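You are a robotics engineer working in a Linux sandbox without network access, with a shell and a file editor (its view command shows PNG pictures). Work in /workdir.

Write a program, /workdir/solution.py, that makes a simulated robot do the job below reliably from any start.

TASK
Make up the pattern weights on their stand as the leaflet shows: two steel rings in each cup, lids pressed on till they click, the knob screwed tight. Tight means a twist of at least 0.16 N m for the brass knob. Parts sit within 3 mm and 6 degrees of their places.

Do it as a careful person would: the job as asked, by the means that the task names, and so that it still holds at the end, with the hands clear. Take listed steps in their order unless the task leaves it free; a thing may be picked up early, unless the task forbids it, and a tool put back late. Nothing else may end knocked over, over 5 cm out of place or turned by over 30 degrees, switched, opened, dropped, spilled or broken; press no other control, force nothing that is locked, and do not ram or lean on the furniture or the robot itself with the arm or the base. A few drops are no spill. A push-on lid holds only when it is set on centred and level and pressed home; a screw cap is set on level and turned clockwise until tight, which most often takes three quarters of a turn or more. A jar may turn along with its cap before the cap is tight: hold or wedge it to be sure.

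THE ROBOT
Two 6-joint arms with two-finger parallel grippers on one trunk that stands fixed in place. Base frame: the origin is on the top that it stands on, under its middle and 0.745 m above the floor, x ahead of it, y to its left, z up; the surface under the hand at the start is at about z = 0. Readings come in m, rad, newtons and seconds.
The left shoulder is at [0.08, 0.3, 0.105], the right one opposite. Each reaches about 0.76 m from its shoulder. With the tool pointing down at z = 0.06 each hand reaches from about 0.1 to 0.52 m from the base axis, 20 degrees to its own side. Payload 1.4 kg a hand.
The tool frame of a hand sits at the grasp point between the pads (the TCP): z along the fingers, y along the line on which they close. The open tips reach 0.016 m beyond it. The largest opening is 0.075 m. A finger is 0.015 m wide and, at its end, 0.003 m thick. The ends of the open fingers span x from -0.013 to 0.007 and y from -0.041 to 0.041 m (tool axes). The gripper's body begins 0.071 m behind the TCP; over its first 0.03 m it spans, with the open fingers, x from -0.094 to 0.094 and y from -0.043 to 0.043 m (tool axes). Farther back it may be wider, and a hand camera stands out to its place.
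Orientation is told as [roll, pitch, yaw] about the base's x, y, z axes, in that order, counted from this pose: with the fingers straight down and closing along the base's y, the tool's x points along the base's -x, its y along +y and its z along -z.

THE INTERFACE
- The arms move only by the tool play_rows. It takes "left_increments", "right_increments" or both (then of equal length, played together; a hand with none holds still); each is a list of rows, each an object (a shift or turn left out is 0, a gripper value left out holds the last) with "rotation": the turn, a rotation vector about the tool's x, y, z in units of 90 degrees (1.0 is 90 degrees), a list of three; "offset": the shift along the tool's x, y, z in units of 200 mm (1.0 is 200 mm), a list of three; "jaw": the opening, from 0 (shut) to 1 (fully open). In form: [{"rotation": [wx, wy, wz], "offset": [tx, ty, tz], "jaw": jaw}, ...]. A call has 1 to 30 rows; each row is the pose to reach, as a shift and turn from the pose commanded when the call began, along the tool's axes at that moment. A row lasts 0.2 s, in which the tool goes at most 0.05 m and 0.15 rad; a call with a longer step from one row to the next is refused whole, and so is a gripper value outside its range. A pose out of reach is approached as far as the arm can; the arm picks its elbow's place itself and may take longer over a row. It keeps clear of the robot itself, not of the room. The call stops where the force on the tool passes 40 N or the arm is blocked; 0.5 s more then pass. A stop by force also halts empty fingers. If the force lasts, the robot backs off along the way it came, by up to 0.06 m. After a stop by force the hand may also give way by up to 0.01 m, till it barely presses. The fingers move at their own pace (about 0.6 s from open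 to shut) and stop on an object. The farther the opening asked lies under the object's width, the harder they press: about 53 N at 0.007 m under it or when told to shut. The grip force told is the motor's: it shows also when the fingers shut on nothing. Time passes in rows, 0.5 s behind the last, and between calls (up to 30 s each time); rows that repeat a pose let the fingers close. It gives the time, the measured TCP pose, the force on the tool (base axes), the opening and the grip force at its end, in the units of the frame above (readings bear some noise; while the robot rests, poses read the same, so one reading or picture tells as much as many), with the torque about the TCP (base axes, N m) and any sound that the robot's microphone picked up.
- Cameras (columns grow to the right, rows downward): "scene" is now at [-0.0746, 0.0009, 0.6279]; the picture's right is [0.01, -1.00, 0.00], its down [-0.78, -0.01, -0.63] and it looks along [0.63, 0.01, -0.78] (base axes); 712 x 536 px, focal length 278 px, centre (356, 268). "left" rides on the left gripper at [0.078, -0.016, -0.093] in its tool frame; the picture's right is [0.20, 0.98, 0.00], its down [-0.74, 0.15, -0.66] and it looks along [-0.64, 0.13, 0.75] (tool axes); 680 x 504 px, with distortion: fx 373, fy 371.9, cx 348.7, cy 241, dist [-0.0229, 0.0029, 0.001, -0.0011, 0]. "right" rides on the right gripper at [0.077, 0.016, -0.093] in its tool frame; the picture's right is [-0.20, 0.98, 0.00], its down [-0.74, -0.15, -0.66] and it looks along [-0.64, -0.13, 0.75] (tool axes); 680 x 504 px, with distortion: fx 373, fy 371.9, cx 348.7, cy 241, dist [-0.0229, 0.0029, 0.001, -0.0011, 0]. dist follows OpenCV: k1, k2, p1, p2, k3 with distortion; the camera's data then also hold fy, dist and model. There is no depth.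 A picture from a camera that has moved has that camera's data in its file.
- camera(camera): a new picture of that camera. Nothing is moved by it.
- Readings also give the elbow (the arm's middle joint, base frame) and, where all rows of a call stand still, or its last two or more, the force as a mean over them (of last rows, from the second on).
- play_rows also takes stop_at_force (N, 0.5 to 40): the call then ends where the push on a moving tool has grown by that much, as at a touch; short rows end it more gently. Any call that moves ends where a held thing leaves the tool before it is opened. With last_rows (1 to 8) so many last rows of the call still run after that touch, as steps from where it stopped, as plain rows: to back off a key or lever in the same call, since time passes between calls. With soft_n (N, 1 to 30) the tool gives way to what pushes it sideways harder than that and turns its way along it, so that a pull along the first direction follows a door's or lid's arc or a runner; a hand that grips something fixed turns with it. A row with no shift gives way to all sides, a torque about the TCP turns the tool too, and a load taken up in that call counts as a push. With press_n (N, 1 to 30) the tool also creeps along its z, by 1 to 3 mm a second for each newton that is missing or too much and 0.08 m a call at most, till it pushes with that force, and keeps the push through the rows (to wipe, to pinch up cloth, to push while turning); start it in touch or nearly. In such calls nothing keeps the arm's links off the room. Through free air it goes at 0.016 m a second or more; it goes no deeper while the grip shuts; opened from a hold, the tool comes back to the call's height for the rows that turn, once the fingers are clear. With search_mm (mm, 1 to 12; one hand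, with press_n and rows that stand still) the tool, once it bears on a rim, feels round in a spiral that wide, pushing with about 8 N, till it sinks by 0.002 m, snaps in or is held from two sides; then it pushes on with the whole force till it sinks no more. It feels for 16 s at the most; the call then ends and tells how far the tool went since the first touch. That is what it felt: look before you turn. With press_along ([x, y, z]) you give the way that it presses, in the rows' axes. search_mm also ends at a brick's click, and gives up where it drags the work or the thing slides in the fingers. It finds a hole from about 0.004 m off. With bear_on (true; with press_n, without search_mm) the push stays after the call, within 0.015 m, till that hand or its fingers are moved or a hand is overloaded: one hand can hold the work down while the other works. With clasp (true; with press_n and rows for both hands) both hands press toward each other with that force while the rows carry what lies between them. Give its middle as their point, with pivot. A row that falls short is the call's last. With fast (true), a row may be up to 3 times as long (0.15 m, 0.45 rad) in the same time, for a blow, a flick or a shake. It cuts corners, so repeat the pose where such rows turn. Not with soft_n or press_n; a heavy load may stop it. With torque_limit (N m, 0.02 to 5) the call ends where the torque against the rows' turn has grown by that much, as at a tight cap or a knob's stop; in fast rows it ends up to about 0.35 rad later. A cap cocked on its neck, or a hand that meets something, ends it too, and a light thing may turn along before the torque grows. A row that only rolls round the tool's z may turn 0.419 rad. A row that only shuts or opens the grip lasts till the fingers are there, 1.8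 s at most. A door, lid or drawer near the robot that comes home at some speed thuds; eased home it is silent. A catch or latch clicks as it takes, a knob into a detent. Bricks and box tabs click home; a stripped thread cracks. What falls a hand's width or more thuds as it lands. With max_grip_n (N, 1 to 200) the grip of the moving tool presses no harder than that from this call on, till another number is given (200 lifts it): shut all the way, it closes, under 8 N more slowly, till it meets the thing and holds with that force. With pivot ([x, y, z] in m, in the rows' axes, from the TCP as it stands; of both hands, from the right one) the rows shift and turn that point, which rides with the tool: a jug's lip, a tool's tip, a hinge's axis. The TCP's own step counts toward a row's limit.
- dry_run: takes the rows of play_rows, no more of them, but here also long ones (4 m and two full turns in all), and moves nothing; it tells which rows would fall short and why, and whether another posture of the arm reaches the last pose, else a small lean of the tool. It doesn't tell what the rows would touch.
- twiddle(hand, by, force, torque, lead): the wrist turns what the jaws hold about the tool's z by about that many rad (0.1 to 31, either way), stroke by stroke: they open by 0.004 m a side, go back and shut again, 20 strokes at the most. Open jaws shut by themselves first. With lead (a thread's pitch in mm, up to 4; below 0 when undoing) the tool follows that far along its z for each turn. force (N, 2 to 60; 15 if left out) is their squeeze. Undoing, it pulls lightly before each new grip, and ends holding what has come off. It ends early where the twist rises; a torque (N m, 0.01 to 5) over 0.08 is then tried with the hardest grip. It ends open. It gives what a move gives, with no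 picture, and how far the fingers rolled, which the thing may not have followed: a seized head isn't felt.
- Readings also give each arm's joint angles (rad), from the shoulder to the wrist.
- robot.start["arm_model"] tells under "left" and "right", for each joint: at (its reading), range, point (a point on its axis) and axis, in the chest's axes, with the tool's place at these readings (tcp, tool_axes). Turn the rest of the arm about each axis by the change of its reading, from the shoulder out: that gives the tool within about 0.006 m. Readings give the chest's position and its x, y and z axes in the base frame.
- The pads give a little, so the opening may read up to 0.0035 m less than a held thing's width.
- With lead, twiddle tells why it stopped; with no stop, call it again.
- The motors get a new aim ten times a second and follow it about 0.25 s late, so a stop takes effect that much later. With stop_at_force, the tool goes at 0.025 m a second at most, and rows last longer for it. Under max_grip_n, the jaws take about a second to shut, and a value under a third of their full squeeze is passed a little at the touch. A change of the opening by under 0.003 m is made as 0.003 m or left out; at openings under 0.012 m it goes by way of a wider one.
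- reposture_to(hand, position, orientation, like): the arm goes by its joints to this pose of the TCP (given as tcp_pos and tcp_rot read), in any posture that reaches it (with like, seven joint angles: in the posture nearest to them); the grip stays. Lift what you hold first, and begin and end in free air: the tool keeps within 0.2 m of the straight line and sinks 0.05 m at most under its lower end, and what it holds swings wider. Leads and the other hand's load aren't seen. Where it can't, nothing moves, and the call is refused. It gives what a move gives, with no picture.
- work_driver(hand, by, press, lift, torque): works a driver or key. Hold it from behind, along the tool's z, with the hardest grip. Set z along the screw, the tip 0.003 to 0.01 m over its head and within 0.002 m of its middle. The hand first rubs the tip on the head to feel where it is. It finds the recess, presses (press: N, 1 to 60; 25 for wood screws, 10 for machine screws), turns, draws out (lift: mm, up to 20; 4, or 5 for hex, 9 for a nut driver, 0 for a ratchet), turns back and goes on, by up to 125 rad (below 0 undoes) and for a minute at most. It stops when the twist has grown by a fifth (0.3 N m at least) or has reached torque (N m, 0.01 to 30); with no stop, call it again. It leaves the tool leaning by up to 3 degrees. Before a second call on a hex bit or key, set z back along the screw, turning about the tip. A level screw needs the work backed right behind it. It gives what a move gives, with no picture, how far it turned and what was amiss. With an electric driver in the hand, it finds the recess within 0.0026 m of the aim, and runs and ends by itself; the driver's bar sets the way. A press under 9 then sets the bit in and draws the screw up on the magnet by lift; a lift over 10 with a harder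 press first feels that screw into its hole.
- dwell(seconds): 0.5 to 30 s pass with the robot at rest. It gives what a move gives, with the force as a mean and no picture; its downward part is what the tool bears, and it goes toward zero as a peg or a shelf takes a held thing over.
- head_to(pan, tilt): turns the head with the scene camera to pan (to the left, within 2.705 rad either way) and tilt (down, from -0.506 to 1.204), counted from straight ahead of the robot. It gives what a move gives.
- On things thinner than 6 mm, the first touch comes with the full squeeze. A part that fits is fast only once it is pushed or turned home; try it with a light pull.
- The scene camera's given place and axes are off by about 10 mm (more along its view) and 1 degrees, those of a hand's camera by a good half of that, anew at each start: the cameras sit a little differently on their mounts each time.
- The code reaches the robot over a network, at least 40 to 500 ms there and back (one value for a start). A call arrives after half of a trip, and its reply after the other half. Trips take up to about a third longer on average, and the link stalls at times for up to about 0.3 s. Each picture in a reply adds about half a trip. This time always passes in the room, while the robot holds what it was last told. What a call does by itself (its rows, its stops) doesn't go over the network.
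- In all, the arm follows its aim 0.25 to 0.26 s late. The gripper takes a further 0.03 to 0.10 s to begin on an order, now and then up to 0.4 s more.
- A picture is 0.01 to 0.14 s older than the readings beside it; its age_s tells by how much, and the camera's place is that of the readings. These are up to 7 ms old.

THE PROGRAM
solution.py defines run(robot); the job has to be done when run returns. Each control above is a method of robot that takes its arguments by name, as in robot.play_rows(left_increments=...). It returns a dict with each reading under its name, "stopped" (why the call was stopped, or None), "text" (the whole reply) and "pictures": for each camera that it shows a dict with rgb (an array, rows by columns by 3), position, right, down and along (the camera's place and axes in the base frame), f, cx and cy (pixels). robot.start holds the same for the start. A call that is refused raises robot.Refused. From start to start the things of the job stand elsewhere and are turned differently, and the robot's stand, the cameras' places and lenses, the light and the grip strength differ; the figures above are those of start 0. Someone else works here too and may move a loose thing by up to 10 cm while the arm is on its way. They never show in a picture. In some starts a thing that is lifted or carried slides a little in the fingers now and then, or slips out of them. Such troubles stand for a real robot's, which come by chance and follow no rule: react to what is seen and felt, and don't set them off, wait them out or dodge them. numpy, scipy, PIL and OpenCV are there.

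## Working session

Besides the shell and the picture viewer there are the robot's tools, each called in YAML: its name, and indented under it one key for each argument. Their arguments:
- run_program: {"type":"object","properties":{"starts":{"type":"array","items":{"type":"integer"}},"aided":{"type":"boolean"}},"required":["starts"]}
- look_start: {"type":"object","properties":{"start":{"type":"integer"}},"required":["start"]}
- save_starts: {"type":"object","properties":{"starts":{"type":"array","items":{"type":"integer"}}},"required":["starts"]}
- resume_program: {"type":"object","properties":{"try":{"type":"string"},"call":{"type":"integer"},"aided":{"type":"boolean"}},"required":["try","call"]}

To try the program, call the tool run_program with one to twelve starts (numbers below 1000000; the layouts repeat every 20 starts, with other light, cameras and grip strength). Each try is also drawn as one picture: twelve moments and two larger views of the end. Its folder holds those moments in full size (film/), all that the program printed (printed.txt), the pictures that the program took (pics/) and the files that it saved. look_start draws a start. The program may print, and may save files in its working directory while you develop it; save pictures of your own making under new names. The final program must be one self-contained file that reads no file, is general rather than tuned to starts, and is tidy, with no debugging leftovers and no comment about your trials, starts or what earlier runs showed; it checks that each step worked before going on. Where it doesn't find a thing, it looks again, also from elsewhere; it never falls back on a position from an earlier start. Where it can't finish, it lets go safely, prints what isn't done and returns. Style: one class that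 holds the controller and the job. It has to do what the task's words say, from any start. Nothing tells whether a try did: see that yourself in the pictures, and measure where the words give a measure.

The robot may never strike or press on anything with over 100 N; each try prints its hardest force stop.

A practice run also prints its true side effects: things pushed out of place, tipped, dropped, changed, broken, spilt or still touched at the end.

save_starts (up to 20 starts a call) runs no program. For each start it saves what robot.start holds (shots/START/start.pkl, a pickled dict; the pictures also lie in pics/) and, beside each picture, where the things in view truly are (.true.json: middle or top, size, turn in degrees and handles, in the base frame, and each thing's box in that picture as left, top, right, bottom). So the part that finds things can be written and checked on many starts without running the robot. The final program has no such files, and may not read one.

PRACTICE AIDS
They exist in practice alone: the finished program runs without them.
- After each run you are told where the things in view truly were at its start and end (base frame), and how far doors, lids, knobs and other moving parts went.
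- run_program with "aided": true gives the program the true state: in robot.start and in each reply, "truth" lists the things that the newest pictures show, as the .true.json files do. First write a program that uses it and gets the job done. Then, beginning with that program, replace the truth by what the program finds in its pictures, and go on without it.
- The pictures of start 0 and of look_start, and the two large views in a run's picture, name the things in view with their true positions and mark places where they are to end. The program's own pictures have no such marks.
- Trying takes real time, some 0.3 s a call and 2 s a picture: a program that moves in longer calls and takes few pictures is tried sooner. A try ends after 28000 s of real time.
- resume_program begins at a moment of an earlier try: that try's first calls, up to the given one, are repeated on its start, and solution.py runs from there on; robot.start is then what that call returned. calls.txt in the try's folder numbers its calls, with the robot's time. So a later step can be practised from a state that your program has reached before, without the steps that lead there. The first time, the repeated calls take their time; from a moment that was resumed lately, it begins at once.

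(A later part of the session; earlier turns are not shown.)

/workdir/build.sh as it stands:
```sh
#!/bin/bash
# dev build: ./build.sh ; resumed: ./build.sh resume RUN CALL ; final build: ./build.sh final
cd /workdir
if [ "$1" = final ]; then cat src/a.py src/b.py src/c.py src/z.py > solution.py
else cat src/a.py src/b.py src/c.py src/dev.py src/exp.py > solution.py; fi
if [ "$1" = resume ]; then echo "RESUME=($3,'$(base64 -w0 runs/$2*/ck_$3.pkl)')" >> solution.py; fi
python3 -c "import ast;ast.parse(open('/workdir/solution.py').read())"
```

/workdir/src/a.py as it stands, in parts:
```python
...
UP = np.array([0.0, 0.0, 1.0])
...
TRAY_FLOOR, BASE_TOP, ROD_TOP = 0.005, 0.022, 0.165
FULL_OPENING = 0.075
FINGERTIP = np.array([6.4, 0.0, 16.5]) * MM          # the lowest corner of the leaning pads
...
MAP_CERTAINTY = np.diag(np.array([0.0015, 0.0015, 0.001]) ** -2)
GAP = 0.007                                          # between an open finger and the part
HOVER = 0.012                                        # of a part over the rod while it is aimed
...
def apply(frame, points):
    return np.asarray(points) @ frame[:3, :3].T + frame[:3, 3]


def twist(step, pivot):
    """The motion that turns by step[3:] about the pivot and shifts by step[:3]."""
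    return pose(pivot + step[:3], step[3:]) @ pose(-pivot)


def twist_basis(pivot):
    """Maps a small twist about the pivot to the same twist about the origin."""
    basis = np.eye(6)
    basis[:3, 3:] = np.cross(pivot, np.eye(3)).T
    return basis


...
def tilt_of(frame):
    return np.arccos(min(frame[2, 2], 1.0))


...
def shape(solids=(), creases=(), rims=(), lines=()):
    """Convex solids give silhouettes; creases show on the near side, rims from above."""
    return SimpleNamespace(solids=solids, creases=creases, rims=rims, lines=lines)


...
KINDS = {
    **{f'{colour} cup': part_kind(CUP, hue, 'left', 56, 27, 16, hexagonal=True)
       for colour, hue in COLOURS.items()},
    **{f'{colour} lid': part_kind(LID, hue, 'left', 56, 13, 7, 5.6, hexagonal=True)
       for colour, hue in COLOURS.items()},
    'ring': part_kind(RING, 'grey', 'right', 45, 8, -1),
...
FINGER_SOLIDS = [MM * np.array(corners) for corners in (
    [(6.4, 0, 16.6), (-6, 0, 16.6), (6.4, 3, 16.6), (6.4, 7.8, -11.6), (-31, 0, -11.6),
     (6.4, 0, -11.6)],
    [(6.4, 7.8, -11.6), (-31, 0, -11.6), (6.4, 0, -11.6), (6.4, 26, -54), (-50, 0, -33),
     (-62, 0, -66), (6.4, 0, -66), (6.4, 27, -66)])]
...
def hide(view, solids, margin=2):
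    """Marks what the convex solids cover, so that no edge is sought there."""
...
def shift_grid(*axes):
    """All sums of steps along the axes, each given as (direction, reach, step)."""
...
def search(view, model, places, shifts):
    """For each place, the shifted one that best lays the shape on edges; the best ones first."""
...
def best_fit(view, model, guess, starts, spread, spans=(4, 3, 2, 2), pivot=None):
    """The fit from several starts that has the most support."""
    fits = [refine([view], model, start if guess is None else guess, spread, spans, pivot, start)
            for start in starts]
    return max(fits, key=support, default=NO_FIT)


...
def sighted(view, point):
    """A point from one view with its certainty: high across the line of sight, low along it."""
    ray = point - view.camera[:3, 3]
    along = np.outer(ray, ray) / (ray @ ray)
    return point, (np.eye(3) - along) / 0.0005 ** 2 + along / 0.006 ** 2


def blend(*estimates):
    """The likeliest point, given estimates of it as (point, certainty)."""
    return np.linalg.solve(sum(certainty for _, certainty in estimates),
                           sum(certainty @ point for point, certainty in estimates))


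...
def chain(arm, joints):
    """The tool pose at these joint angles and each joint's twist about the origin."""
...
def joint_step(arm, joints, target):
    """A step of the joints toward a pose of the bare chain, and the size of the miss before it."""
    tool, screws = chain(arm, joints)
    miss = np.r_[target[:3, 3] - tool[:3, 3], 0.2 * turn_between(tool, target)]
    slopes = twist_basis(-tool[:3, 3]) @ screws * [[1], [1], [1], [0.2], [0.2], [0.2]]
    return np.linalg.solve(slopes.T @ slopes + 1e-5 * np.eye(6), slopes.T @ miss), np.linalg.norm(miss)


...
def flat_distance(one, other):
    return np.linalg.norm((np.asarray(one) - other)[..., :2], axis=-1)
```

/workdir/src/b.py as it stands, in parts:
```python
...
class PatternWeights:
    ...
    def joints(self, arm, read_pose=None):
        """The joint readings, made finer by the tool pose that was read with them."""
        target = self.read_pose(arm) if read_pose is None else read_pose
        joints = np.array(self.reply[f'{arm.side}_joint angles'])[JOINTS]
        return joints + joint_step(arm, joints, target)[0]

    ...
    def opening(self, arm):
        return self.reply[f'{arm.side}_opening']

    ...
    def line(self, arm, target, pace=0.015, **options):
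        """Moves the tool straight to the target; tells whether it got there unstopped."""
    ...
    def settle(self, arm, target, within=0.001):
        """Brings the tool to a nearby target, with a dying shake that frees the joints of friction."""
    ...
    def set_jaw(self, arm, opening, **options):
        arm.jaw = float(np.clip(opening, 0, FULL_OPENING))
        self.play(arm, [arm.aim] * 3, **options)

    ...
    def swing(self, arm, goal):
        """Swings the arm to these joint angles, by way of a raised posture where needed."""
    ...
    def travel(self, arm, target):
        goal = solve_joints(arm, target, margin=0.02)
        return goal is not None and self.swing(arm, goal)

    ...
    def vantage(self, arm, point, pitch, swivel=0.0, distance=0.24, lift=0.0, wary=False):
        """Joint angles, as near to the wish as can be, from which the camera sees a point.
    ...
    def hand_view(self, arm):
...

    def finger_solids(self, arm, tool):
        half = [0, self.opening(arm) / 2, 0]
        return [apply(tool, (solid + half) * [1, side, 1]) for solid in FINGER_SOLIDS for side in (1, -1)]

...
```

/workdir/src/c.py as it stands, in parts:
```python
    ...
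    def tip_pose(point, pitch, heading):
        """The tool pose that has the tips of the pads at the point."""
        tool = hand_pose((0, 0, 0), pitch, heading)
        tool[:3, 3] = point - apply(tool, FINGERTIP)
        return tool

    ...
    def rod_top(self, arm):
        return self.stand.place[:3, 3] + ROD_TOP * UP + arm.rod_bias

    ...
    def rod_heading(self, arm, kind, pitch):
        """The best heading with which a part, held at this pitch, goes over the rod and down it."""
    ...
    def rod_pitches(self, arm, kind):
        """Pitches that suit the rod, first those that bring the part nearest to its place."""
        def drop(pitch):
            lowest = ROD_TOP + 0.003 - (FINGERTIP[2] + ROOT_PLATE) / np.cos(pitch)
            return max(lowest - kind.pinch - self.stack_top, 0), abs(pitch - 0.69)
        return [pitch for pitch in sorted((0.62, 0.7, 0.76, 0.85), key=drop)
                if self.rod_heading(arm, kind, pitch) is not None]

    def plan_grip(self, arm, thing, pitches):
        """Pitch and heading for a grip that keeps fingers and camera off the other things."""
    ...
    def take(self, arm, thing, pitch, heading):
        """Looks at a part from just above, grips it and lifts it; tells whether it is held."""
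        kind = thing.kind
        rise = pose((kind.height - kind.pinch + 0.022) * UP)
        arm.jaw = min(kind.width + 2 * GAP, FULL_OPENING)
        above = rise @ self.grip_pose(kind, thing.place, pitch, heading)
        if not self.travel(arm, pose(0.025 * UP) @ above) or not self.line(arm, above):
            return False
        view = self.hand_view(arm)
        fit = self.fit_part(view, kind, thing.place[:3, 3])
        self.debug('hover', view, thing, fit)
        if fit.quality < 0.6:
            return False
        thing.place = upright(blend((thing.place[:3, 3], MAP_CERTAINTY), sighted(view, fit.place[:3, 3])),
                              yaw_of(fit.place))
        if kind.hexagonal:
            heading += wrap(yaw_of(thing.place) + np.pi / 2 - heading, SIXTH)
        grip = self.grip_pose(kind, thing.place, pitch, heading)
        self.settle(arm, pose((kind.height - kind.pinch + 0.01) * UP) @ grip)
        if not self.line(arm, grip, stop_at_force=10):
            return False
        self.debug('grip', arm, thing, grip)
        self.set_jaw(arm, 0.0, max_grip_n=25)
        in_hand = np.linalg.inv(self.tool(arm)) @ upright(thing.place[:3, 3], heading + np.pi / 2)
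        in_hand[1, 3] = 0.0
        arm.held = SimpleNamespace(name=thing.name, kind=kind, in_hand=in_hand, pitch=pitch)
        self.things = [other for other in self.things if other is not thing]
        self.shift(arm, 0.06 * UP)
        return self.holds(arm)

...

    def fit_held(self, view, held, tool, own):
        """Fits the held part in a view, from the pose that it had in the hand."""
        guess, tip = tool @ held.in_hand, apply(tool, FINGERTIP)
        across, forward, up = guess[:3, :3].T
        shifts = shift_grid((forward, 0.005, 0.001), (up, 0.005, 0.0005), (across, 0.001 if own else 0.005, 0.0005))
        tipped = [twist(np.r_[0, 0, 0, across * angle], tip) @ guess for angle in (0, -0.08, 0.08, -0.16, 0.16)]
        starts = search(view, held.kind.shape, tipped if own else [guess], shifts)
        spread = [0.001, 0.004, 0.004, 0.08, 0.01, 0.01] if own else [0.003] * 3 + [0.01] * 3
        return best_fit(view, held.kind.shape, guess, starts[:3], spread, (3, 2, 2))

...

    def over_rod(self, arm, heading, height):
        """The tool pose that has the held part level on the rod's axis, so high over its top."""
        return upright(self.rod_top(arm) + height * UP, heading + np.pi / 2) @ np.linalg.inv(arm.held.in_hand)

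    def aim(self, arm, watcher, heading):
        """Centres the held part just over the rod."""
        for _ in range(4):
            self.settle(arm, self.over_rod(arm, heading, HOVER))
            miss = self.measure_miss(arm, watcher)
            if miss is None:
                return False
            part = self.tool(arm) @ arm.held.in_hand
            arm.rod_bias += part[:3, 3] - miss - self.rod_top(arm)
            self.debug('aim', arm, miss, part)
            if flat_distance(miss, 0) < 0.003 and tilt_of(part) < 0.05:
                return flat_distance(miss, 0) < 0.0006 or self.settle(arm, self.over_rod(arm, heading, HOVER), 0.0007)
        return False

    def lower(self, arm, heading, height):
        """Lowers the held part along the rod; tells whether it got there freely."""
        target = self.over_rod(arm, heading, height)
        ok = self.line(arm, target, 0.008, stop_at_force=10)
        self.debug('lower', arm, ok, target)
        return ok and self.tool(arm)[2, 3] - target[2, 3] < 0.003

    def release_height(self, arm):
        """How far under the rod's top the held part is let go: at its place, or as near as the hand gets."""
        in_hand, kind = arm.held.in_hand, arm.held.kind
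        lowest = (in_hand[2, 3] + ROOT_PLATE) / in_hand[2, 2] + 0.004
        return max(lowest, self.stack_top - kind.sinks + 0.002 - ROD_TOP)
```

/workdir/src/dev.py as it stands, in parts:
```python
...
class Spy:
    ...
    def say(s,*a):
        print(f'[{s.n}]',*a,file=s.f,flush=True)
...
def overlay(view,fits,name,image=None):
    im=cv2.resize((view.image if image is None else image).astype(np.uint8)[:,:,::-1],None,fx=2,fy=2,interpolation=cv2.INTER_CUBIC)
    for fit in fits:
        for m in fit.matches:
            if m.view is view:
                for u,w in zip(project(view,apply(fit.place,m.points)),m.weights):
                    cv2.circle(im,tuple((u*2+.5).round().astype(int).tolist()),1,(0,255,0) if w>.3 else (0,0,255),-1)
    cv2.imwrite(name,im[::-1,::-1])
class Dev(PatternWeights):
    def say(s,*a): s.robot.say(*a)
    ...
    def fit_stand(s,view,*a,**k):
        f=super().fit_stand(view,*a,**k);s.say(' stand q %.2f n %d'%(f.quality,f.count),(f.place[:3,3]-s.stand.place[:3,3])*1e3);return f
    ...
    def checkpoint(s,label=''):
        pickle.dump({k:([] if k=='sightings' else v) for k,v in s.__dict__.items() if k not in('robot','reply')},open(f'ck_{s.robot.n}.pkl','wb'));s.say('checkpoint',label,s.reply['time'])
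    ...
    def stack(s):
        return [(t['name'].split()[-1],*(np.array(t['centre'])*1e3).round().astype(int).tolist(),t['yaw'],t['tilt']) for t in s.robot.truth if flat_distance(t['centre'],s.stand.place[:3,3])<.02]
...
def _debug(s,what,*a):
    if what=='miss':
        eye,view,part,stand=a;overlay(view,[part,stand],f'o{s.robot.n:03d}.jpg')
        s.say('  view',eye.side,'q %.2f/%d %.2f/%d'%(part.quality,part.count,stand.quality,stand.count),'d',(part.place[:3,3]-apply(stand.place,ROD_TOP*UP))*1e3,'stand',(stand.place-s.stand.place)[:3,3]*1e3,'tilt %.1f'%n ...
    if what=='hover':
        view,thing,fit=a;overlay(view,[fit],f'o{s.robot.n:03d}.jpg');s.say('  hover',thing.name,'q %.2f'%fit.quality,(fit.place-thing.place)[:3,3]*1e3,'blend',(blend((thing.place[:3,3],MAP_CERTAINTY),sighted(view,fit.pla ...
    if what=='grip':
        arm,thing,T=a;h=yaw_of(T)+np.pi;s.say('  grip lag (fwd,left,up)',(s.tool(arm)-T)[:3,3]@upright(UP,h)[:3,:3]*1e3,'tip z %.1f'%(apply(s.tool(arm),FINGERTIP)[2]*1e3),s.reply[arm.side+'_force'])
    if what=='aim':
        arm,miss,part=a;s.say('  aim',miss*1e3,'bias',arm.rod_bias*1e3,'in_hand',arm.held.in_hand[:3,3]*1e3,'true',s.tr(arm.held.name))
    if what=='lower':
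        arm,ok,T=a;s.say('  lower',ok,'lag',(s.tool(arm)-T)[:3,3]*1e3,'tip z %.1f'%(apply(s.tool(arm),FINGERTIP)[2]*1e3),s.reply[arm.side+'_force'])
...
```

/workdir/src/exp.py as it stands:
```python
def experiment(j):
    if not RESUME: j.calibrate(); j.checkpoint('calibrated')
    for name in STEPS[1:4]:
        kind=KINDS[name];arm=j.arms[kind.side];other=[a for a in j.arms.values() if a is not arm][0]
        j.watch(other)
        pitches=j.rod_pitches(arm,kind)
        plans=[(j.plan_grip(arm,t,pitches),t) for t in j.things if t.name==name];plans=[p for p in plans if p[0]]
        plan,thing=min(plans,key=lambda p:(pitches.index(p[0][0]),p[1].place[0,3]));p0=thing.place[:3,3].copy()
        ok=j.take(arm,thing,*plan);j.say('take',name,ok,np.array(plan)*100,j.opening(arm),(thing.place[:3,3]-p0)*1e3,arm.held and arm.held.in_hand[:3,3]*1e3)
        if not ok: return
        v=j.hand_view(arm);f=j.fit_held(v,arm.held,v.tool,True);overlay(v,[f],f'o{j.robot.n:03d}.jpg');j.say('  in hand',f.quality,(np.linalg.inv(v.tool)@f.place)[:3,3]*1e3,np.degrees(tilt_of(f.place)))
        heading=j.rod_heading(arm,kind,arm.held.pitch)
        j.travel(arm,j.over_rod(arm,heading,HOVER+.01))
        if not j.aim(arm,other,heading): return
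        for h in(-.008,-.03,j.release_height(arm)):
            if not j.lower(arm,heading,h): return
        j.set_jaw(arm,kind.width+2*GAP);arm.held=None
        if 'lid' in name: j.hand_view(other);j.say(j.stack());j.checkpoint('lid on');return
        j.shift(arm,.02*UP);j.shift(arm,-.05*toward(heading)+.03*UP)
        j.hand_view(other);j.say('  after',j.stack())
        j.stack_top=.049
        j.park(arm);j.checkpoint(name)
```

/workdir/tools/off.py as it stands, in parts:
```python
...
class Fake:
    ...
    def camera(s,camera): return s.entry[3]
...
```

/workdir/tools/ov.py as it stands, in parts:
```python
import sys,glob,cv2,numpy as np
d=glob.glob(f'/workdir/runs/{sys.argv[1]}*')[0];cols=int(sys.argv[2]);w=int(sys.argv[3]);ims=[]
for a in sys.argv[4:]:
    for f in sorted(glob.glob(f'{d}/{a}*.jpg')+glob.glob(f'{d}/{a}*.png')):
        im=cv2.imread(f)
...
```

View /workdir/my/t.png

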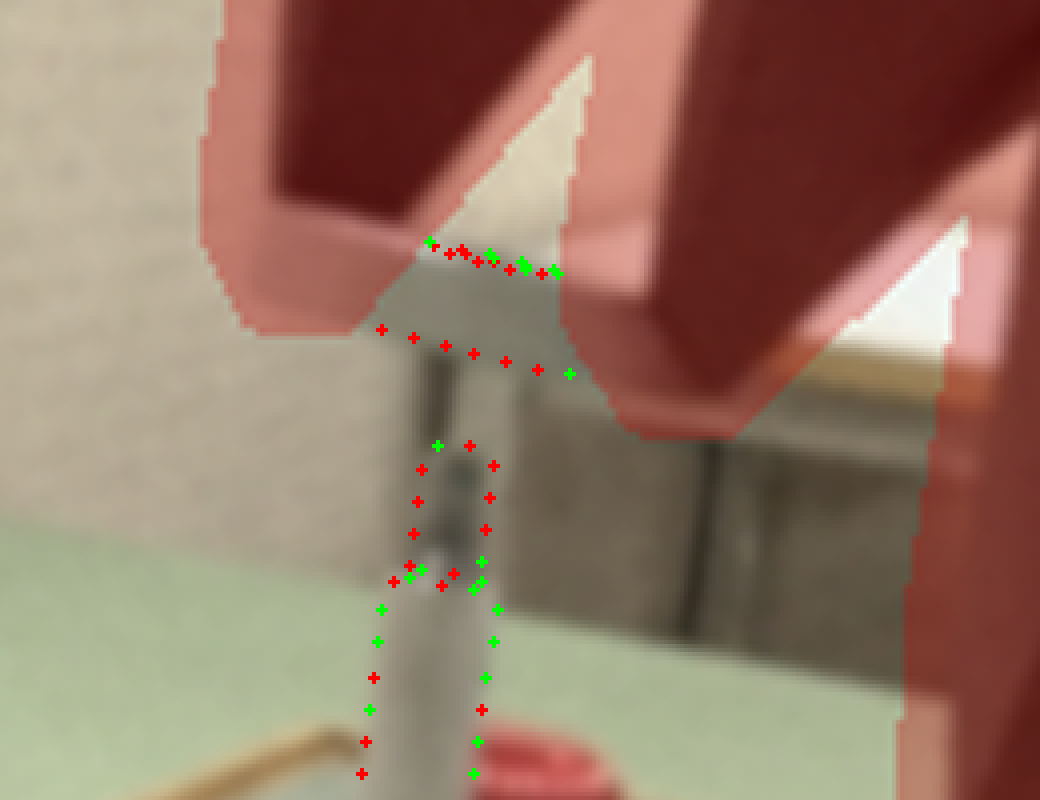

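```bash
cd /workdir && python3 - <<'E'
p='/workdir/src/c.py';s=open(p).read()
a=s.index("    def fit_held(");b=s.index("    def over_rod(")
s=s[:a]+'''    def see_held(self, arm):
        """A view by the hand's own camera, which tells how the part sits in the fingers now."""
        view, held = self.hand_view(arm), arm.held
        guess, tip = view.tool @ held.in_hand, apply(view.tool, FINGERTIP)
        across, forward, up = guess[:3, :3].T
        tipped = [twist(np.r_[0, 0, 0, across * angle], tip) @ guess for angle in np.linspace(-0.4, 0.4, 11)]
        shifts = shift_grid((forward, 0.004, 0.002), (up, 0.007, 0.0005), (across, 0.001, 0.0005))
        fit = best_fit(view, held.kind.shape, guess, search(view, held.kind.shape, tipped, shifts)[:4],
                       [0.001, 0.003, 0.005, 0.2, 0.01, 0.01], (3, 2, 2))
        if fit.quality > 0.6:
            place = fit.place.copy()
            place[:3, 3] = blend((guess[:3, 3], MAP_CERTAINTY / 2), sighted(view, place[:3, 3]))
            held.in_hand = np.linalg.inv(view.tool) @ place
        return view, fit

    def see_held_from_side(self, arm, watcher):
        """A view of the held part by the other hand's camera."""
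        view, tool, model = self.hand_view(watcher), self.tool(arm), arm.held.kind.shape
        near_side = np.sign(apply(np.linalg.inv(tool), view.camera[:3, 3])[1])
        hide(view, self.finger_solids(arm, tool, [near_side]), 3)
        guess = tool @ arm.held.in_hand
        shifts = shift_grid(*((axis, 0.006, 0.0005) for axis in view.camera[:3, :2].T))
        return view, best_fit(view, model, guess, search(view, model, [guess], shifts),
                              [0.003] * 3 + [0.01] * 3, (3, 2, 2))

    def watch(self, arm):
        """Puts the idle hand's camera where it sees the rod from the side."""
        goal = self.vantage(arm, self.stand.place[:3, 3] + 0.155 * UP, 0.6, 0.0, 0.28, 0.15, wary=True)
        arm.jaw = FULL_OPENING
        return goal is not None and (np.abs(goal - arm.aim).max() < 0.01 or self.swing(arm, goal))

    def measure_miss(self, arm, watcher):
        """How far the held part is from the rod's top, by two cameras that look across each other."""
        misses = []
        for view, part in (self.see_held(arm), self.see_held_from_side(arm, watcher)):
            hide(view, [apply(part.place, arm.held.kind.shape.solids[0])])
            stand = self.fit_stand(view, 0.006)
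            self.debug('miss', view, part, stand)
            if part.quality > 0.6 and stand.quality > 0.6:
                point, certainty = sighted(view, part.place[:3, 3])
                misses.append((point - apply(stand.place, ROD_TOP * UP), certainty))
            elif not misses:
                return None
        expected = apply(self.tool(arm), arm.held.in_hand[:3, 3]) - self.rod_top(arm)
        return blend((expected, MAP_CERTAINTY / 4), *misses)

'''+s[b:]
s=s.replace("max_grip_n=25","max_grip_n=45")
open(p,'w').write(s)
p='/workdir/src/b.py';s=open(p).read()
s=s.replace("def finger_solids(self, arm, tool):","def finger_solids(self, arm, tool, sides=(1, -1)):").replace("for solid in FINGER_SOLIDS for side in (1, -1)]","for solid in FINGER_SOLIDS for side in sides]")
open(p,'w').write(s)
p='/workdir/src/dev.py';s=open(p).read()
s=s.replace("eye,view,part,stand=a;overlay(view,[part,stand],f'o{s.robot.n:03d}.jpg')","view,part,stand=a;eye=s.arms['left' if flat_distance(view.camera[:3,3],s.tool(s.arms['left'])[:3,3])<.135 and np.abs(view.joints-s.joints(s.arms['left'])).max()<.05 else 'right'];overlay(view,[part,stand],f'o{s.robot.n:03d}{eye.side[0]}.jpg')")
open(p,'w').write(s)
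p='/workdir/src/exp.py';s=open(p).read()
s=s.replace("v=j.hand_view(arm);f=j.fit_held(v,arm.held,v.tool,True);","v,f=j.see_held(arm);")
open(p,'w').write(s)
E
./build.sh resume 014 62
```

```text
(no output)
```

resume_program:
  try: "014_start17"
  call: 62
  aided: true

```text
start 17: the program ran to its end; ended at 490 s after 95 calls; force stops 0; side effects: weights lid white is still touched; picture: runs/016_start17/film.png
truly, at the start (base frame, m): weight stand middle [0.338, 0.038, 0.083], turned -100.0 degrees; weight cup middle [0.267, 0.246, 0.018], turned -81.0 degrees; steel ring middle [0.271, -0.152, 0.009], turned -97.0 degrees; steel ring middle [0.366, -0.164, 0.009], turned -97.0 degrees; steel ring middle [0.263, -0.224, 0.009], turned -97.0 degrees; steel ring middle [0.357, -0.235, 0.009], turned -97.0 degrees; weight cup middle [0.252, 0.337, 0.018], turned -81.0 degrees; steel ring middle [0.254, -0.295, 0.009], turned -97.0 degrees; steel ring middle [0.348, -0.307, 0.009], turned -97.0 degrees; ring pincushion middle [0.34, -0.375, 0.018], turned -97.0 degrees; weight lid middle [0.35, 0.353, 0.012], turned -81.0 degrees; weight lid middle [0.366, 0.262, 0.012], turned -81.0 degrees; weight lid middle [0.335, 0.444, 0.012], turned -81.0 degrees; brass knob middle [0.246, -0.364, 0.015], turned -97.0 degrees; cup tray middle [0.301, 0.345, 0.007], turned -81.0 degrees; ring tray middle [0.308, -0.263, 0.007], turned -97.0 degrees
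truly, at the end (base frame, m): weight stand middle [0.259, 0.035, 0.083], turned -78.0 degrees; weight cup middle [0.259, 0.035, 0.037], turned 164.0 degrees; steel ring middle [0.272, -0.152, 0.009], turned -97.0 degrees; steel ring middle [0.366, -0.164, 0.009], turned -97.0 degrees; weight cup middle [0.237, 0.427, 0.018], turned -81.0 degrees; steel ring middle [0.258, 0.034, 0.04], turned -29.0 degrees; steel ring middle [0.357, -0.235, 0.009], turned -97.0 degrees; weight cup middle [0.252, 0.337, 0.018], turned -81.0 degrees; steel ring middle [0.348, -0.307, 0.009], turned -97.0 degrees; ring pincushion middle [0.34, -0.375, 0.018], turned -97.0 degrees; weight lid middle [0.258, 0.034, 0.146], turned -138.0 degrees; weight lid middle [0.366, 0.262, 0.012], turned -81.0 degrees; weight lid middle [0.335, 0.444, 0.012], turned -81.0 degrees; brass knob middle [0.246, -0.364, 0.015], turned -97.0 degrees; pattern weight set leaflet middle [0.566, 0.048, 0.133], turned -86.0 degrees; ring tray middle [0.309, -0.263, 0.007], turned -97.0 degrees
```

```bash
cd /workdir && cat runs/016_start17/log.txt | cut -c1-260; python3 tools/ov.py 016 3 530 'o*[lr]'
```

```text
[66]   hover ring q 0.75 [-2.7  3.3  2.1] blend [0.2 0.5 0.1]
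[69]   grip lag (fwd,left,up) [ 0.2 -0.3 -0.4] tip z 5.6 [-0.8, 0.8, 1.3]
[71] take ring True [ 76.  -62.6] 0.0436 [0.2 0.5 0.1] [ 7.3  0.  16.1]
[72]   in hand 0.7064220183486238 [ 9.5  0.6 11.5] 1.14246268883296
[78]   view right q 0.91/109 0.78/91 d [-0.5  1.3 10.4] stand [0.3 2.  0.9] tilt 5.0
[78]   view left q 0.77/44 0.90/168 d [-1.2  2.9 11.1] stand [-1.7 -1.8 -0.1] tilt 4.9
[78]   aim [-0.7  1.  10.5] bias [ 0.8 -0.7  1.5] in_hand [ 6.6  0.6 15.8] true (array([257.,  36., 180.]), -1.0, 4)
[82]   view right q 0.93/112 0.81/110 d [ 0.7  1.8 11.6] stand [-0.6  1.7  0.7] tilt 3.4
[82]   view left q 0.80/46 0.92/169 d [-0.1  1.8 12.2] stand [-1.8 -1.4 -0. ] tilt 3.3
[82]   aim [ 0.1  1.  12. ] bias [ 0.8 -1.   1.1] in_hand [ 6.3  0.6 16. ] true (array([258.,  36., 181.]), -1.0, 2)
[85]   view right q 0.94/114 0.88/128 d [ 0.7  1.1 10.9] stand [-0.9  1.3  0.9] tilt 2.9
[85]   view left q 0.84/43 0.91/169 d [-0.4  0.7 11.9] stand [-1.8 -1.6  0. ] tilt 2.8
[85]   aim [-0.2 -0.2 11.5] bias [ 1.3 -1.1  0.8] in_hand [ 6.   0.5 16.2] true (array([258.,  35., 181.]), -1.0, 2)
[90]   view right q 0.91/115 0.83/139 d [ 2.2  2.2 10.8] stand [-1.4  0.8  1.1] tilt 1.4
[90]   view left q 0.91/44 0.90/170 d [ 0.8  1.3 12. ] stand [-1.9 -1.6 -0.1] tilt 1.2
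[90]   aim [ 1.   0.7 11.7] bias [ 1.3 -1.   1. ] in_hand [ 5.8  0.6 16.4] true (array([260.,  36., 181.]), -1.0, 1)
[92]   lower True lag [ 0.4  0.9 -1.1] tip z 156.5 [0.6, 1.9, -0.2]
[93]   lower True lag [ 0.3  0.9 -1.3] tip z 134.3 [0.4, 1.5, -0.2]
[94]   lower True lag [-0.2  2.1  2.4] tip z 90.2 [0.3, 1.1, -0.3]
[98]   after [('stand', 259, 35, 83, -78.0, 0), ('cup', 259, 35, 37, 164.0, 0), ('ring', 259, 36, 32, 3.0, 0)]
[99] checkpoint ring 298.3
[102]   hover ring q 0.80 [ 3.2  0.8 -1.2] blend [0.6 1.4 0. ]
[106]   grip lag (fwd,left,up) [-0.7  0.7 -0.4] tip z 5.6 [0.6, -0.1, 0.6]
[108] take ring True [ 76.  -12.4] 0.0436 [0.6 1.4 0. ] [ 6.4  0.  16.6]
[109]   in hand 0.7155963302752294 [ 6.4  0.6 15.7] 1.3199708344579808
[115]   view right q 0.90/109 0.81/90 d [ 0.5  1.5 11.2] stand [0.  0.3 0.8] tilt 4.6
[115]   view left q 0.66/47 0.88/169 d [-1.2  0.5 11.2] stand [-1.9 -1.5 -0.2] tilt 4.5
[115]   aim [-0.8  0.  11.3] bias [ 2.  -1.4  1.2] in_hand [ 5.7  0.7 16.7] true (array([257.,  35., 180.]), -30.0, 3)
[120]   view right q 0.95/112 0.83/113 d [1.6 0.  9.8] stand [-1.   1.   1.4] tilt 3.5
[120]   view left q 0.80/46 0.93/169 d [ 0.1 -0.5 11.1] stand [-1.8 -1.5 -0.2] tilt 3.4
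[120]   aim [ 0.3 -1.7 10.6] bias [ 1.4 -0.7  1.5] in_hand [ 5.4  0.6 16.9] true (array([259.,  34., 180.]), -30.0, 2)
[125]   view right q 0.95/112 0.84/130 d [ 1.3  2.9 11.8] stand [-0.7  1.2  0.8] tilt 2.9
[125]   view left q 0.82/45 0.90/169 d [-0.2  2.8 12.8] stand [-1.8 -1.8 -0.2] tilt 2.7
[125]   aim [ 0.2  1.5 12.4] bias [ 1.5 -1.1  1.1] in_hand [ 5.1  0.5 17.2] true (array([259.,  36., 182.]), -30.0, 2)
[128]   lower True lag [-0.1  0.2 -1.3] tip z 156.6 [1.5, 2.0, -0.2]
[129]   lower True lag [-0.1  0.3 -0.9] tip z 135.0 [0.5, 1.2, 1.0]
[130]   lower True lag [-0.8  0.6  1.4] tip z 87.7 [0.3, 0.9, -0.3]
[134]   after [('stand', 259, 35, 83, -78.0, 0), ('cup', 259, 35, 37, 164.0, 0), ('ring', 258, 34, 40, -29.0, 0), ('ring', 259, 35, 32, 3.0, 0)]
[135] checkpoint ring 412.8
[139]   hover white lid q 0.99 [1.  0.3 1.1] blend [1.1 0.3 0.8]
[143]   grip lag (fwd,left,up) [-1.1 -0.6 -1.3] tip z 11.5 [0.3, -1.0, 1.0]
[145] take white lid True [62.  15.9] 0.0548 [1.1 0.3 0.8] [ 8.3  0.  21.7]
[146]   in hand 0.8819444444444444 [ 8.5 -0.4 20.7] 0.3919560937627357
[152]   view left q 0.76/144 0.81/135 d [-0.9  0.3 11.3] stand [-1.8 -1.4 -0. ] tilt 0.3
[152]   view right q 0.87/53 0.91/172 d [-0.6 -3.2 11.1] stand [ 0.7  0.4 -0.6] tilt 0.7
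[152]   aim [ 0.7 -1.1 10.4] bias [-1.5 -0.1  0.9] in_hand [ 8.1 -0.5 21.5] true (array([259.,  34., 182.]), -137.0, 1)
[156]   lower True lag [-0.7 -0.7 -0.3] tip z 162.8 [1.6, -0.6, 1.3]
[157]   lower True lag [-0.1  0.1  3.5] tip z 144.6 [0.4, 0.4, 1.0]
[157] end 489.5 197.61403465270996
```

View /workdir/my/t.png

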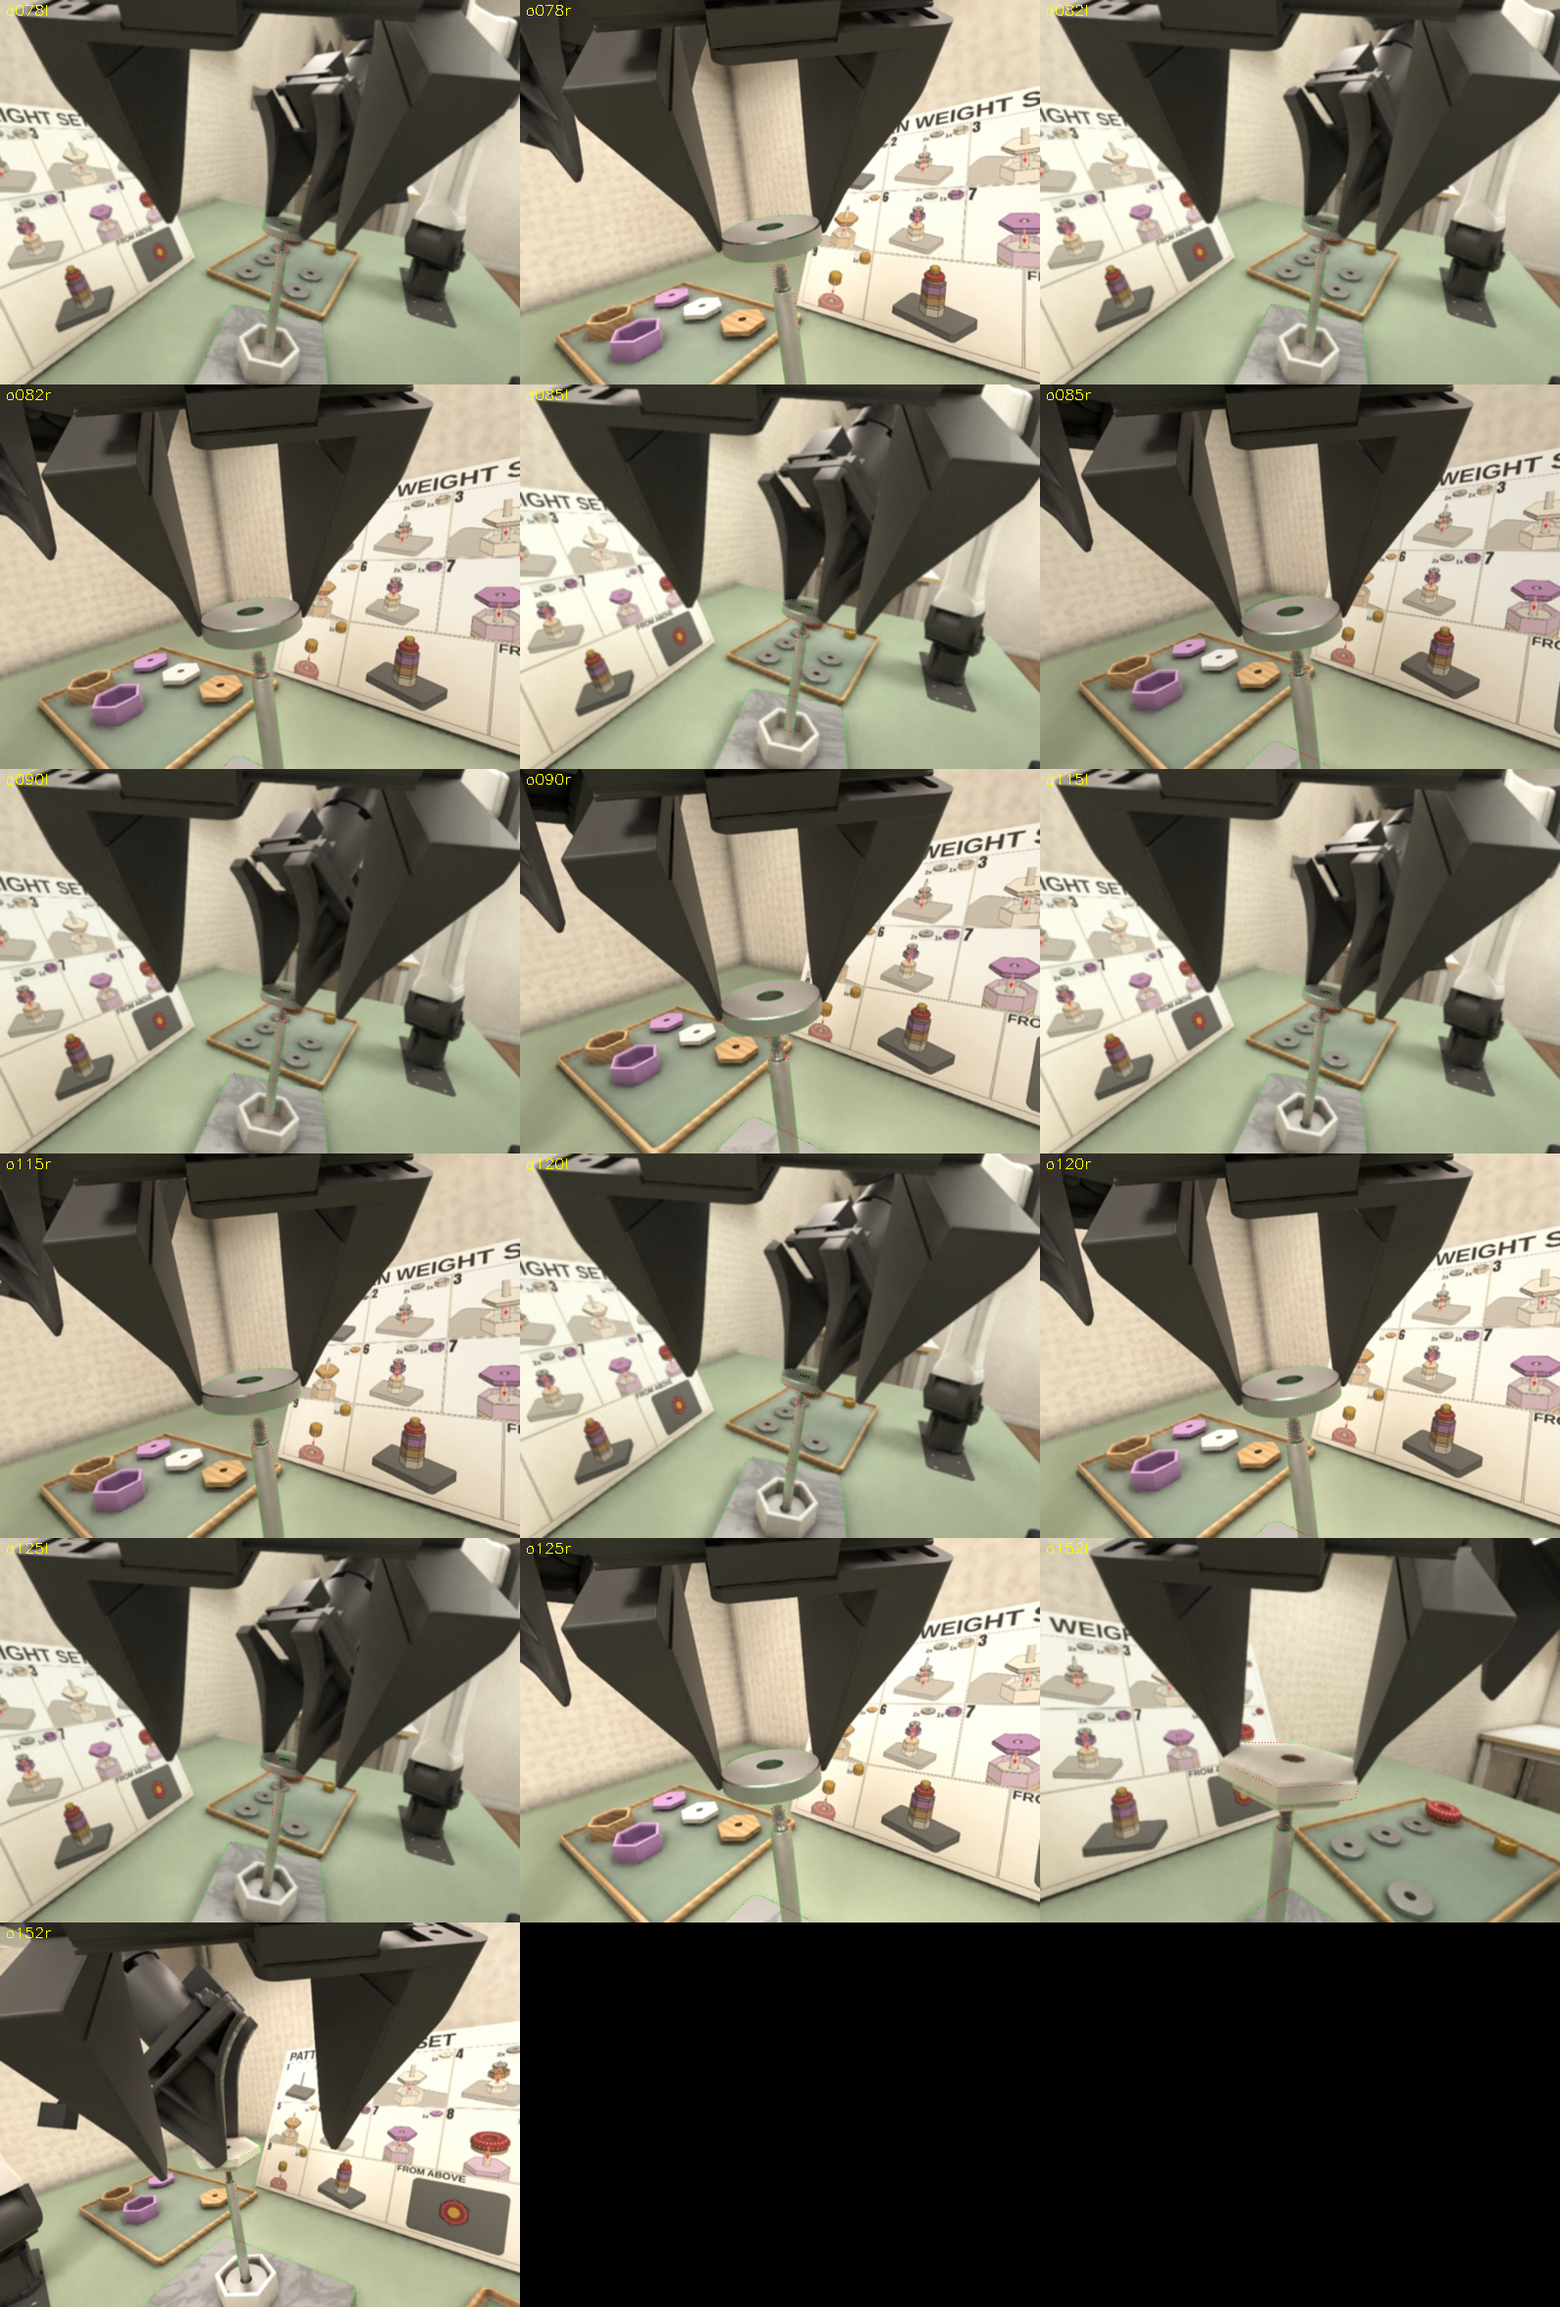

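```bash
cd /workdir
python3 - <<'E'
p='/workdir/src/c.py';s=open(p).read()
s=s.replace("tilt_of(part) < 0.05","tilt_of(part) < 0.12").replace("- target[2, 3] < 0.003","- target[2, 3] < 0.006")
open(p,'w').write(s)
E
cat > src/exp.py <<'E'
def put(j,name):
    kind=KINDS[name];arm=j.arms[kind.side];other=[a for a in j.arms.values() if a is not arm][0]
    j.watch(other)
    pitches=j.rod_pitches(arm,kind)
    plans=[(j.plan_grip(arm,t,pitches),t) for t in j.things if t.name==name];plans=[p for p in plans if p[0]]
    plan,thing=min(plans,key=lambda p:(pitches.index(p[0][0]),p[1].place[0,3]));p0=thing.place[:3,3].copy()
    ok=j.take(arm,thing,*plan);j.say('take',name,ok,np.array(plan)*100,j.opening(arm),(thing.place[:3,3]-p0)*1e3,arm.held and arm.held.in_hand[:3,3]*1e3)
    assert ok
    heading=j.rod_heading(arm,kind,arm.held.pitch)
    j.travel(arm,j.over_rod(arm,heading,HOVER+.01))
    assert j.aim(arm,other,heading)
    if name=='knob': return arm,other,heading
    for h in(-.008,-.03,j.release_height(arm)):
        if h>=j.release_height(arm): assert j.lower(arm,heading,h)
    j.set_jaw(arm,kind.width+2*GAP);arm.held=None
    j.hand_view(other);j.say('  after',j.stack())
    return arm,other,heading
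def state(j,arm,tag):
    q=j.joints(arm);T,S=chain(arm,q);w=np.r_[j.reply[arm.side+'_force'],j.reply[arm.side+'_torque']];J=twist_basis(-T[:3,3])@S
    qc=q
    for _ in range(5): qc=qc+joint_step(arm,qc,arm.command)[0]
    j.say(tag,'tip',(apply(j.tool(arm),FINGERTIP)-j.rod_top(arm)*[1,1,0])*1e3,'pitch %.3f'%np.arccos(-j.tool(arm)[2,2]),'F',w[:3],'T*100',w[3:]*100,'tau*100',J.T@w*100,'dq',(qc-q)*1e3)
def experiment(j):
    arm,other,heading=put(j,'white lid');j.checkpoint('lid on')
    axis=j.rod_top(arm)*[1,1,0]
    j.line(arm,j.tip_pose(axis+.085*UP,1.0,heading));j.set_jaw(arm,.03)
    j.settle(arm,j.tip_pose(axis+.068*UP,1.0,heading));j.checkpoint('above lid')
    for z in(.055,.045,.035,.025,.015,.005):
        ok=j.line(arm,j.tip_pose(axis+z*UP,1.0,heading),.005);state(j,arm,z);j.hand_view(other);j.say(j.stack())
        if not ok or j.reply['left_force'][2]>25: break
    j.line(arm,j.tip_pose(axis+.07*UP,1.0,heading));state(j,arm,'up');j.hand_view(other);j.say(j.stack())
E
./build.sh resume 016 135
```

```text
(no output)
```

resume_program:
  try: "016_start17"
  call: 135
  aided: true

```text
start 17: the program ran to its end; ended at 508 s after 38 calls; force stops 0; side effects: none; picture: runs/017_start17/film.png
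truly, at the start (base frame, m): weight stand middle [0.338, 0.038, 0.083], turned -100.0 degrees; weight cup middle [0.267, 0.246, 0.018], turned -81.0 degrees; steel ring middle [0.271, -0.152, 0.009], turned -97.0 degrees; steel ring middle [0.366, -0.164, 0.009], turned -97.0 degrees; steel ring middle [0.263, -0.224, 0.009], turned -97.0 degrees; steel ring middle [0.357, -0.235, 0.009], turned -97.0 degrees; weight cup middle [0.252, 0.337, 0.018], turned -81.0 degrees; steel ring middle [0.254, -0.295, 0.009], turned -97.0 degrees; steel ring middle [0.348, -0.307, 0.009], turned -97.0 degrees; ring pincushion middle [0.34, -0.375, 0.018], turned -97.0 degrees; weight lid middle [0.35, 0.353, 0.012], turned -81.0 degrees; weight lid middle [0.366, 0.262, 0.012], turned -81.0 degrees; weight lid middle [0.335, 0.444, 0.012], turned -81.0 degrees; brass knob middle [0.246, -0.364, 0.015], turned -97.0 degrees; cup tray middle [0.301, 0.345, 0.007], turned -81.0 degrees; ring tray middle [0.308, -0.263, 0.007], turned -97.0 degrees
truly, at the end (base frame, m): weight stand middle [0.259, 0.035, 0.083], turned -78.0 degrees; weight cup middle [0.258, 0.035, 0.037], turned 165.0 degrees; steel ring middle [0.272, -0.152, 0.009], turned -97.0 degrees; steel ring middle [0.366, -0.164, 0.009], turned -97.0 degrees; weight cup middle [0.237, 0.427, 0.018], turned -81.0 degrees; steel ring middle [0.357, -0.235, 0.009], turned -97.0 degrees; weight cup middle [0.252, 0.337, 0.018], turned -81.0 degrees; steel ring middle [0.348, -0.307, 0.009], turned -97.0 degrees; ring pincushion middle [0.34, -0.375, 0.018], turned -97.0 degrees; weight lid middle [0.258, 0.035, 0.053], turned -135.0 degrees; weight lid middle [0.366, 0.262, 0.012], turned -81.0 degrees; weight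 lid middle [0.335, 0.444, 0.012], turned -81.0 degrees; brass knob middle [0.246, -0.364, 0.015], turned -97.0 degrees; pattern weight set leaflet middle [0.566, 0.048, 0.133], turned -86.0 degrees; ring tray middle [0.309, -0.263, 0.007], turned -97.0 degrees; cup tray middle [0.301, 0.345, 0.007], turned -81.0 degrees
```

```bash
cd /workdir && cat runs/017_start17/log.txt | cut -c1-330
```

```text
[139]   hover white lid q 1.00 [1.  0.4 1.1] blend [1.  0.4 0.8]
[142]   grip lag (fwd,left,up) [-0.3 -0.8 -1.1] tip z 11.7 [-0.2, 0.0, 1.2]
[144] take white lid True [62.  15.9] 0.0548 [1.  0.4 0.8] [ 9.  0. 21.]
[149]   view left q 0.71/144 0.80/131 d [-1.5  0.1 12.9] stand [-0.8 -1.2 -0.6] tilt 0.5
[149]   view right q 0.78/54 0.91/172 d [ 0.  -3.9 11.7] stand [ 0.5  0.2 -0.5] tilt 0.6
[149]   aim [ 1.1 -2.2 11.3] bias [-1.   0.7  0.6] in_hand [ 8.6 -0.4 20.8] true (array([259.,  33., 183.]), -137.0, 1)
[151]   lower True lag [-1.   1.6 -1.2] tip z 161.1 [0.2, -0.4, 1.0]
[152]   lower True lag [-0.5  0.5 -0.8] tip z 139.5 [1.4, -1.8, 1.3]
[153]   lower True lag [-0.7  0.4 -0.7] tip z 83.2 [0.5, -1.0, 1.9]
[155]   after [('stand', 259, 35, 83, -78.0, 0), ('cup', 259, 35, 37, 163.0, 0), ('ring', 259, 35, 40, -30.0, 0), ('ring', 259, 36, 32, 2.0, 0), ('lid', 259, 35, 53, -137.0, 0)]
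[155] checkpoint lid on 473.7
[159]   ! play_rows {} None ['heard: snap']
[159] checkpoint above lid 489.1
[160] 0.055 tip [ 2.  -2.9 60.5] pitch 1.022 F [-0.7  1.1  1.7] T*100 [ 4. -1. -1.] tau*100 [ -0.7 -46.2 -34.   -9.    3.5  -4. ] dq [ 0.3 14.8 14.6  2.  -0.2  2.3]
[161] [('stand', 259, 35, 83, -78.0, 0), ('cup', 259, 35, 37, 163.0, 0), ('ring', 259, 35, 40, -30.0, 0), ('ring', 259, 36, 32, 2.0, 0), ('lid', 259, 35, 53, -138.0, 0)]
[162] 0.045 tip [  5.2 -10.   60. ] pitch 1.059 F [-0.8  0.7  3.7] T*100 [ 2.  1. -1.] tau*100 [   9.7 -110.9 -125.3  -54.5   -1.7    0.5] dq [-3.6 15.5 24.5 28.6 -3.1  0. ]
[163] [('stand', 259, 35, 83, -78.0, 0), ('cup', 259, 35, 37, 163.0, 0), ('ring', 259, 35, 40, -30.0, 0), ('ring', 259, 36, 32, 2.0, 0), ('lid', 259, 35, 53, -138.0, 0)]
[164] 0.035 tip [  8.9 -15.5  59.5] pitch 1.099 F [ 0.  -0.4  4.9] T*100 [ 3.  0. -2.] tau*100 [   9.7 -154.  -210.8 -100.    -1.8   -0.1] dq [-2.9 22.2 27.9 59.2 -3.3  0.7]
[165] [('stand', 259, 35, 83, -78.0, 0), ('cup', 259, 35, 37, 163.0, 0), ('ring', 259, 35, 40, -30.0, 0), ('ring', 259, 36, 32, 2.0, 0), ('lid', 259, 35, 53, -138.0, 0)]
[166] 0.025 tip [ 12.3 -21.8  58.9] pitch 1.136 F [0.  0.1 5.6] T*100 [ 1. -8. -2.] tau*100 [   0.1 -184.7 -233.2 -116.9    5.4   -5.6] dq [-2.5 24.4 34.5 88.6 -1.4  0.7]
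[167] [('stand', 259, 35, 83, -78.0, 0), ('cup', 259, 35, 37, 163.0, 0), ('ring', 259, 35, 40, -30.0, 0), ('ring', 259, 36, 32, 2.0, 0), ('lid', 259, 35, 53, -138.0, 0)]
[168] 0.015 tip [ 15.5 -24.7  56.9] pitch 1.165 F [-1.3  1.7 12.2] T*100 [107. 106.  -2.] tau*100 [   5.6 -247.7 -295.1  -80.6   -6.3   13.3] dq [ -2.5  35.5  38.6 101.9  -7.7   2.8]
[169] [('stand', 259, 35, 83, -78.0, 0), ('cup', 259, 35, 37, 163.0, 0), ('ring', 259, 35, 40, -30.0, 0), ('ring', 259, 36, 32, 2.0, 0), ('lid', 259, 35, 53, -138.0, 0)]
[170] 0.005 tip [ 15.5 -24.3  52.8] pitch 1.155 F [-6.1 10.2 29. ] T*100 [291. 284. -24.] tau*100 [  -3.3 -518.  -448.2  -51.8  -13.7   16.7] dq [-1.7 69.1 60.4 37.1 -7.2  2.6]
[171] [('stand', 259, 35, 83, -78.0, 0), ('cup', 259, 35, 37, 163.0, 0), ('ring', 259, 35, 40, -30.0, 0), ('ring', 259, 36, 32, 2.0, 0), ('lid', 259, 35, 53, -138.0, 0)]
[172] up tip [ 1.   0.2 71.1] pitch 1.007 F [-0.1 -0.4 -2. ] T*100 [-3. -6. -1.] tau*100 [11.  54.3 71.5 26.8 -6.1 -1.6] dq [  1.4  -5.2 -15.2  18.6  -1.1   6.5]
[173] [('stand', 259, 35, 83, -78.0, 0), ('cup', 258, 35, 37, 165.0, 0), ('ring', 258, 35, 40, -28.0, 0), ('ring', 258, 36, 32, 4.0, 0), ('lid', 258, 35, 53, -135.0, 0)]
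[173] end 506.8 67.54025673866272
```

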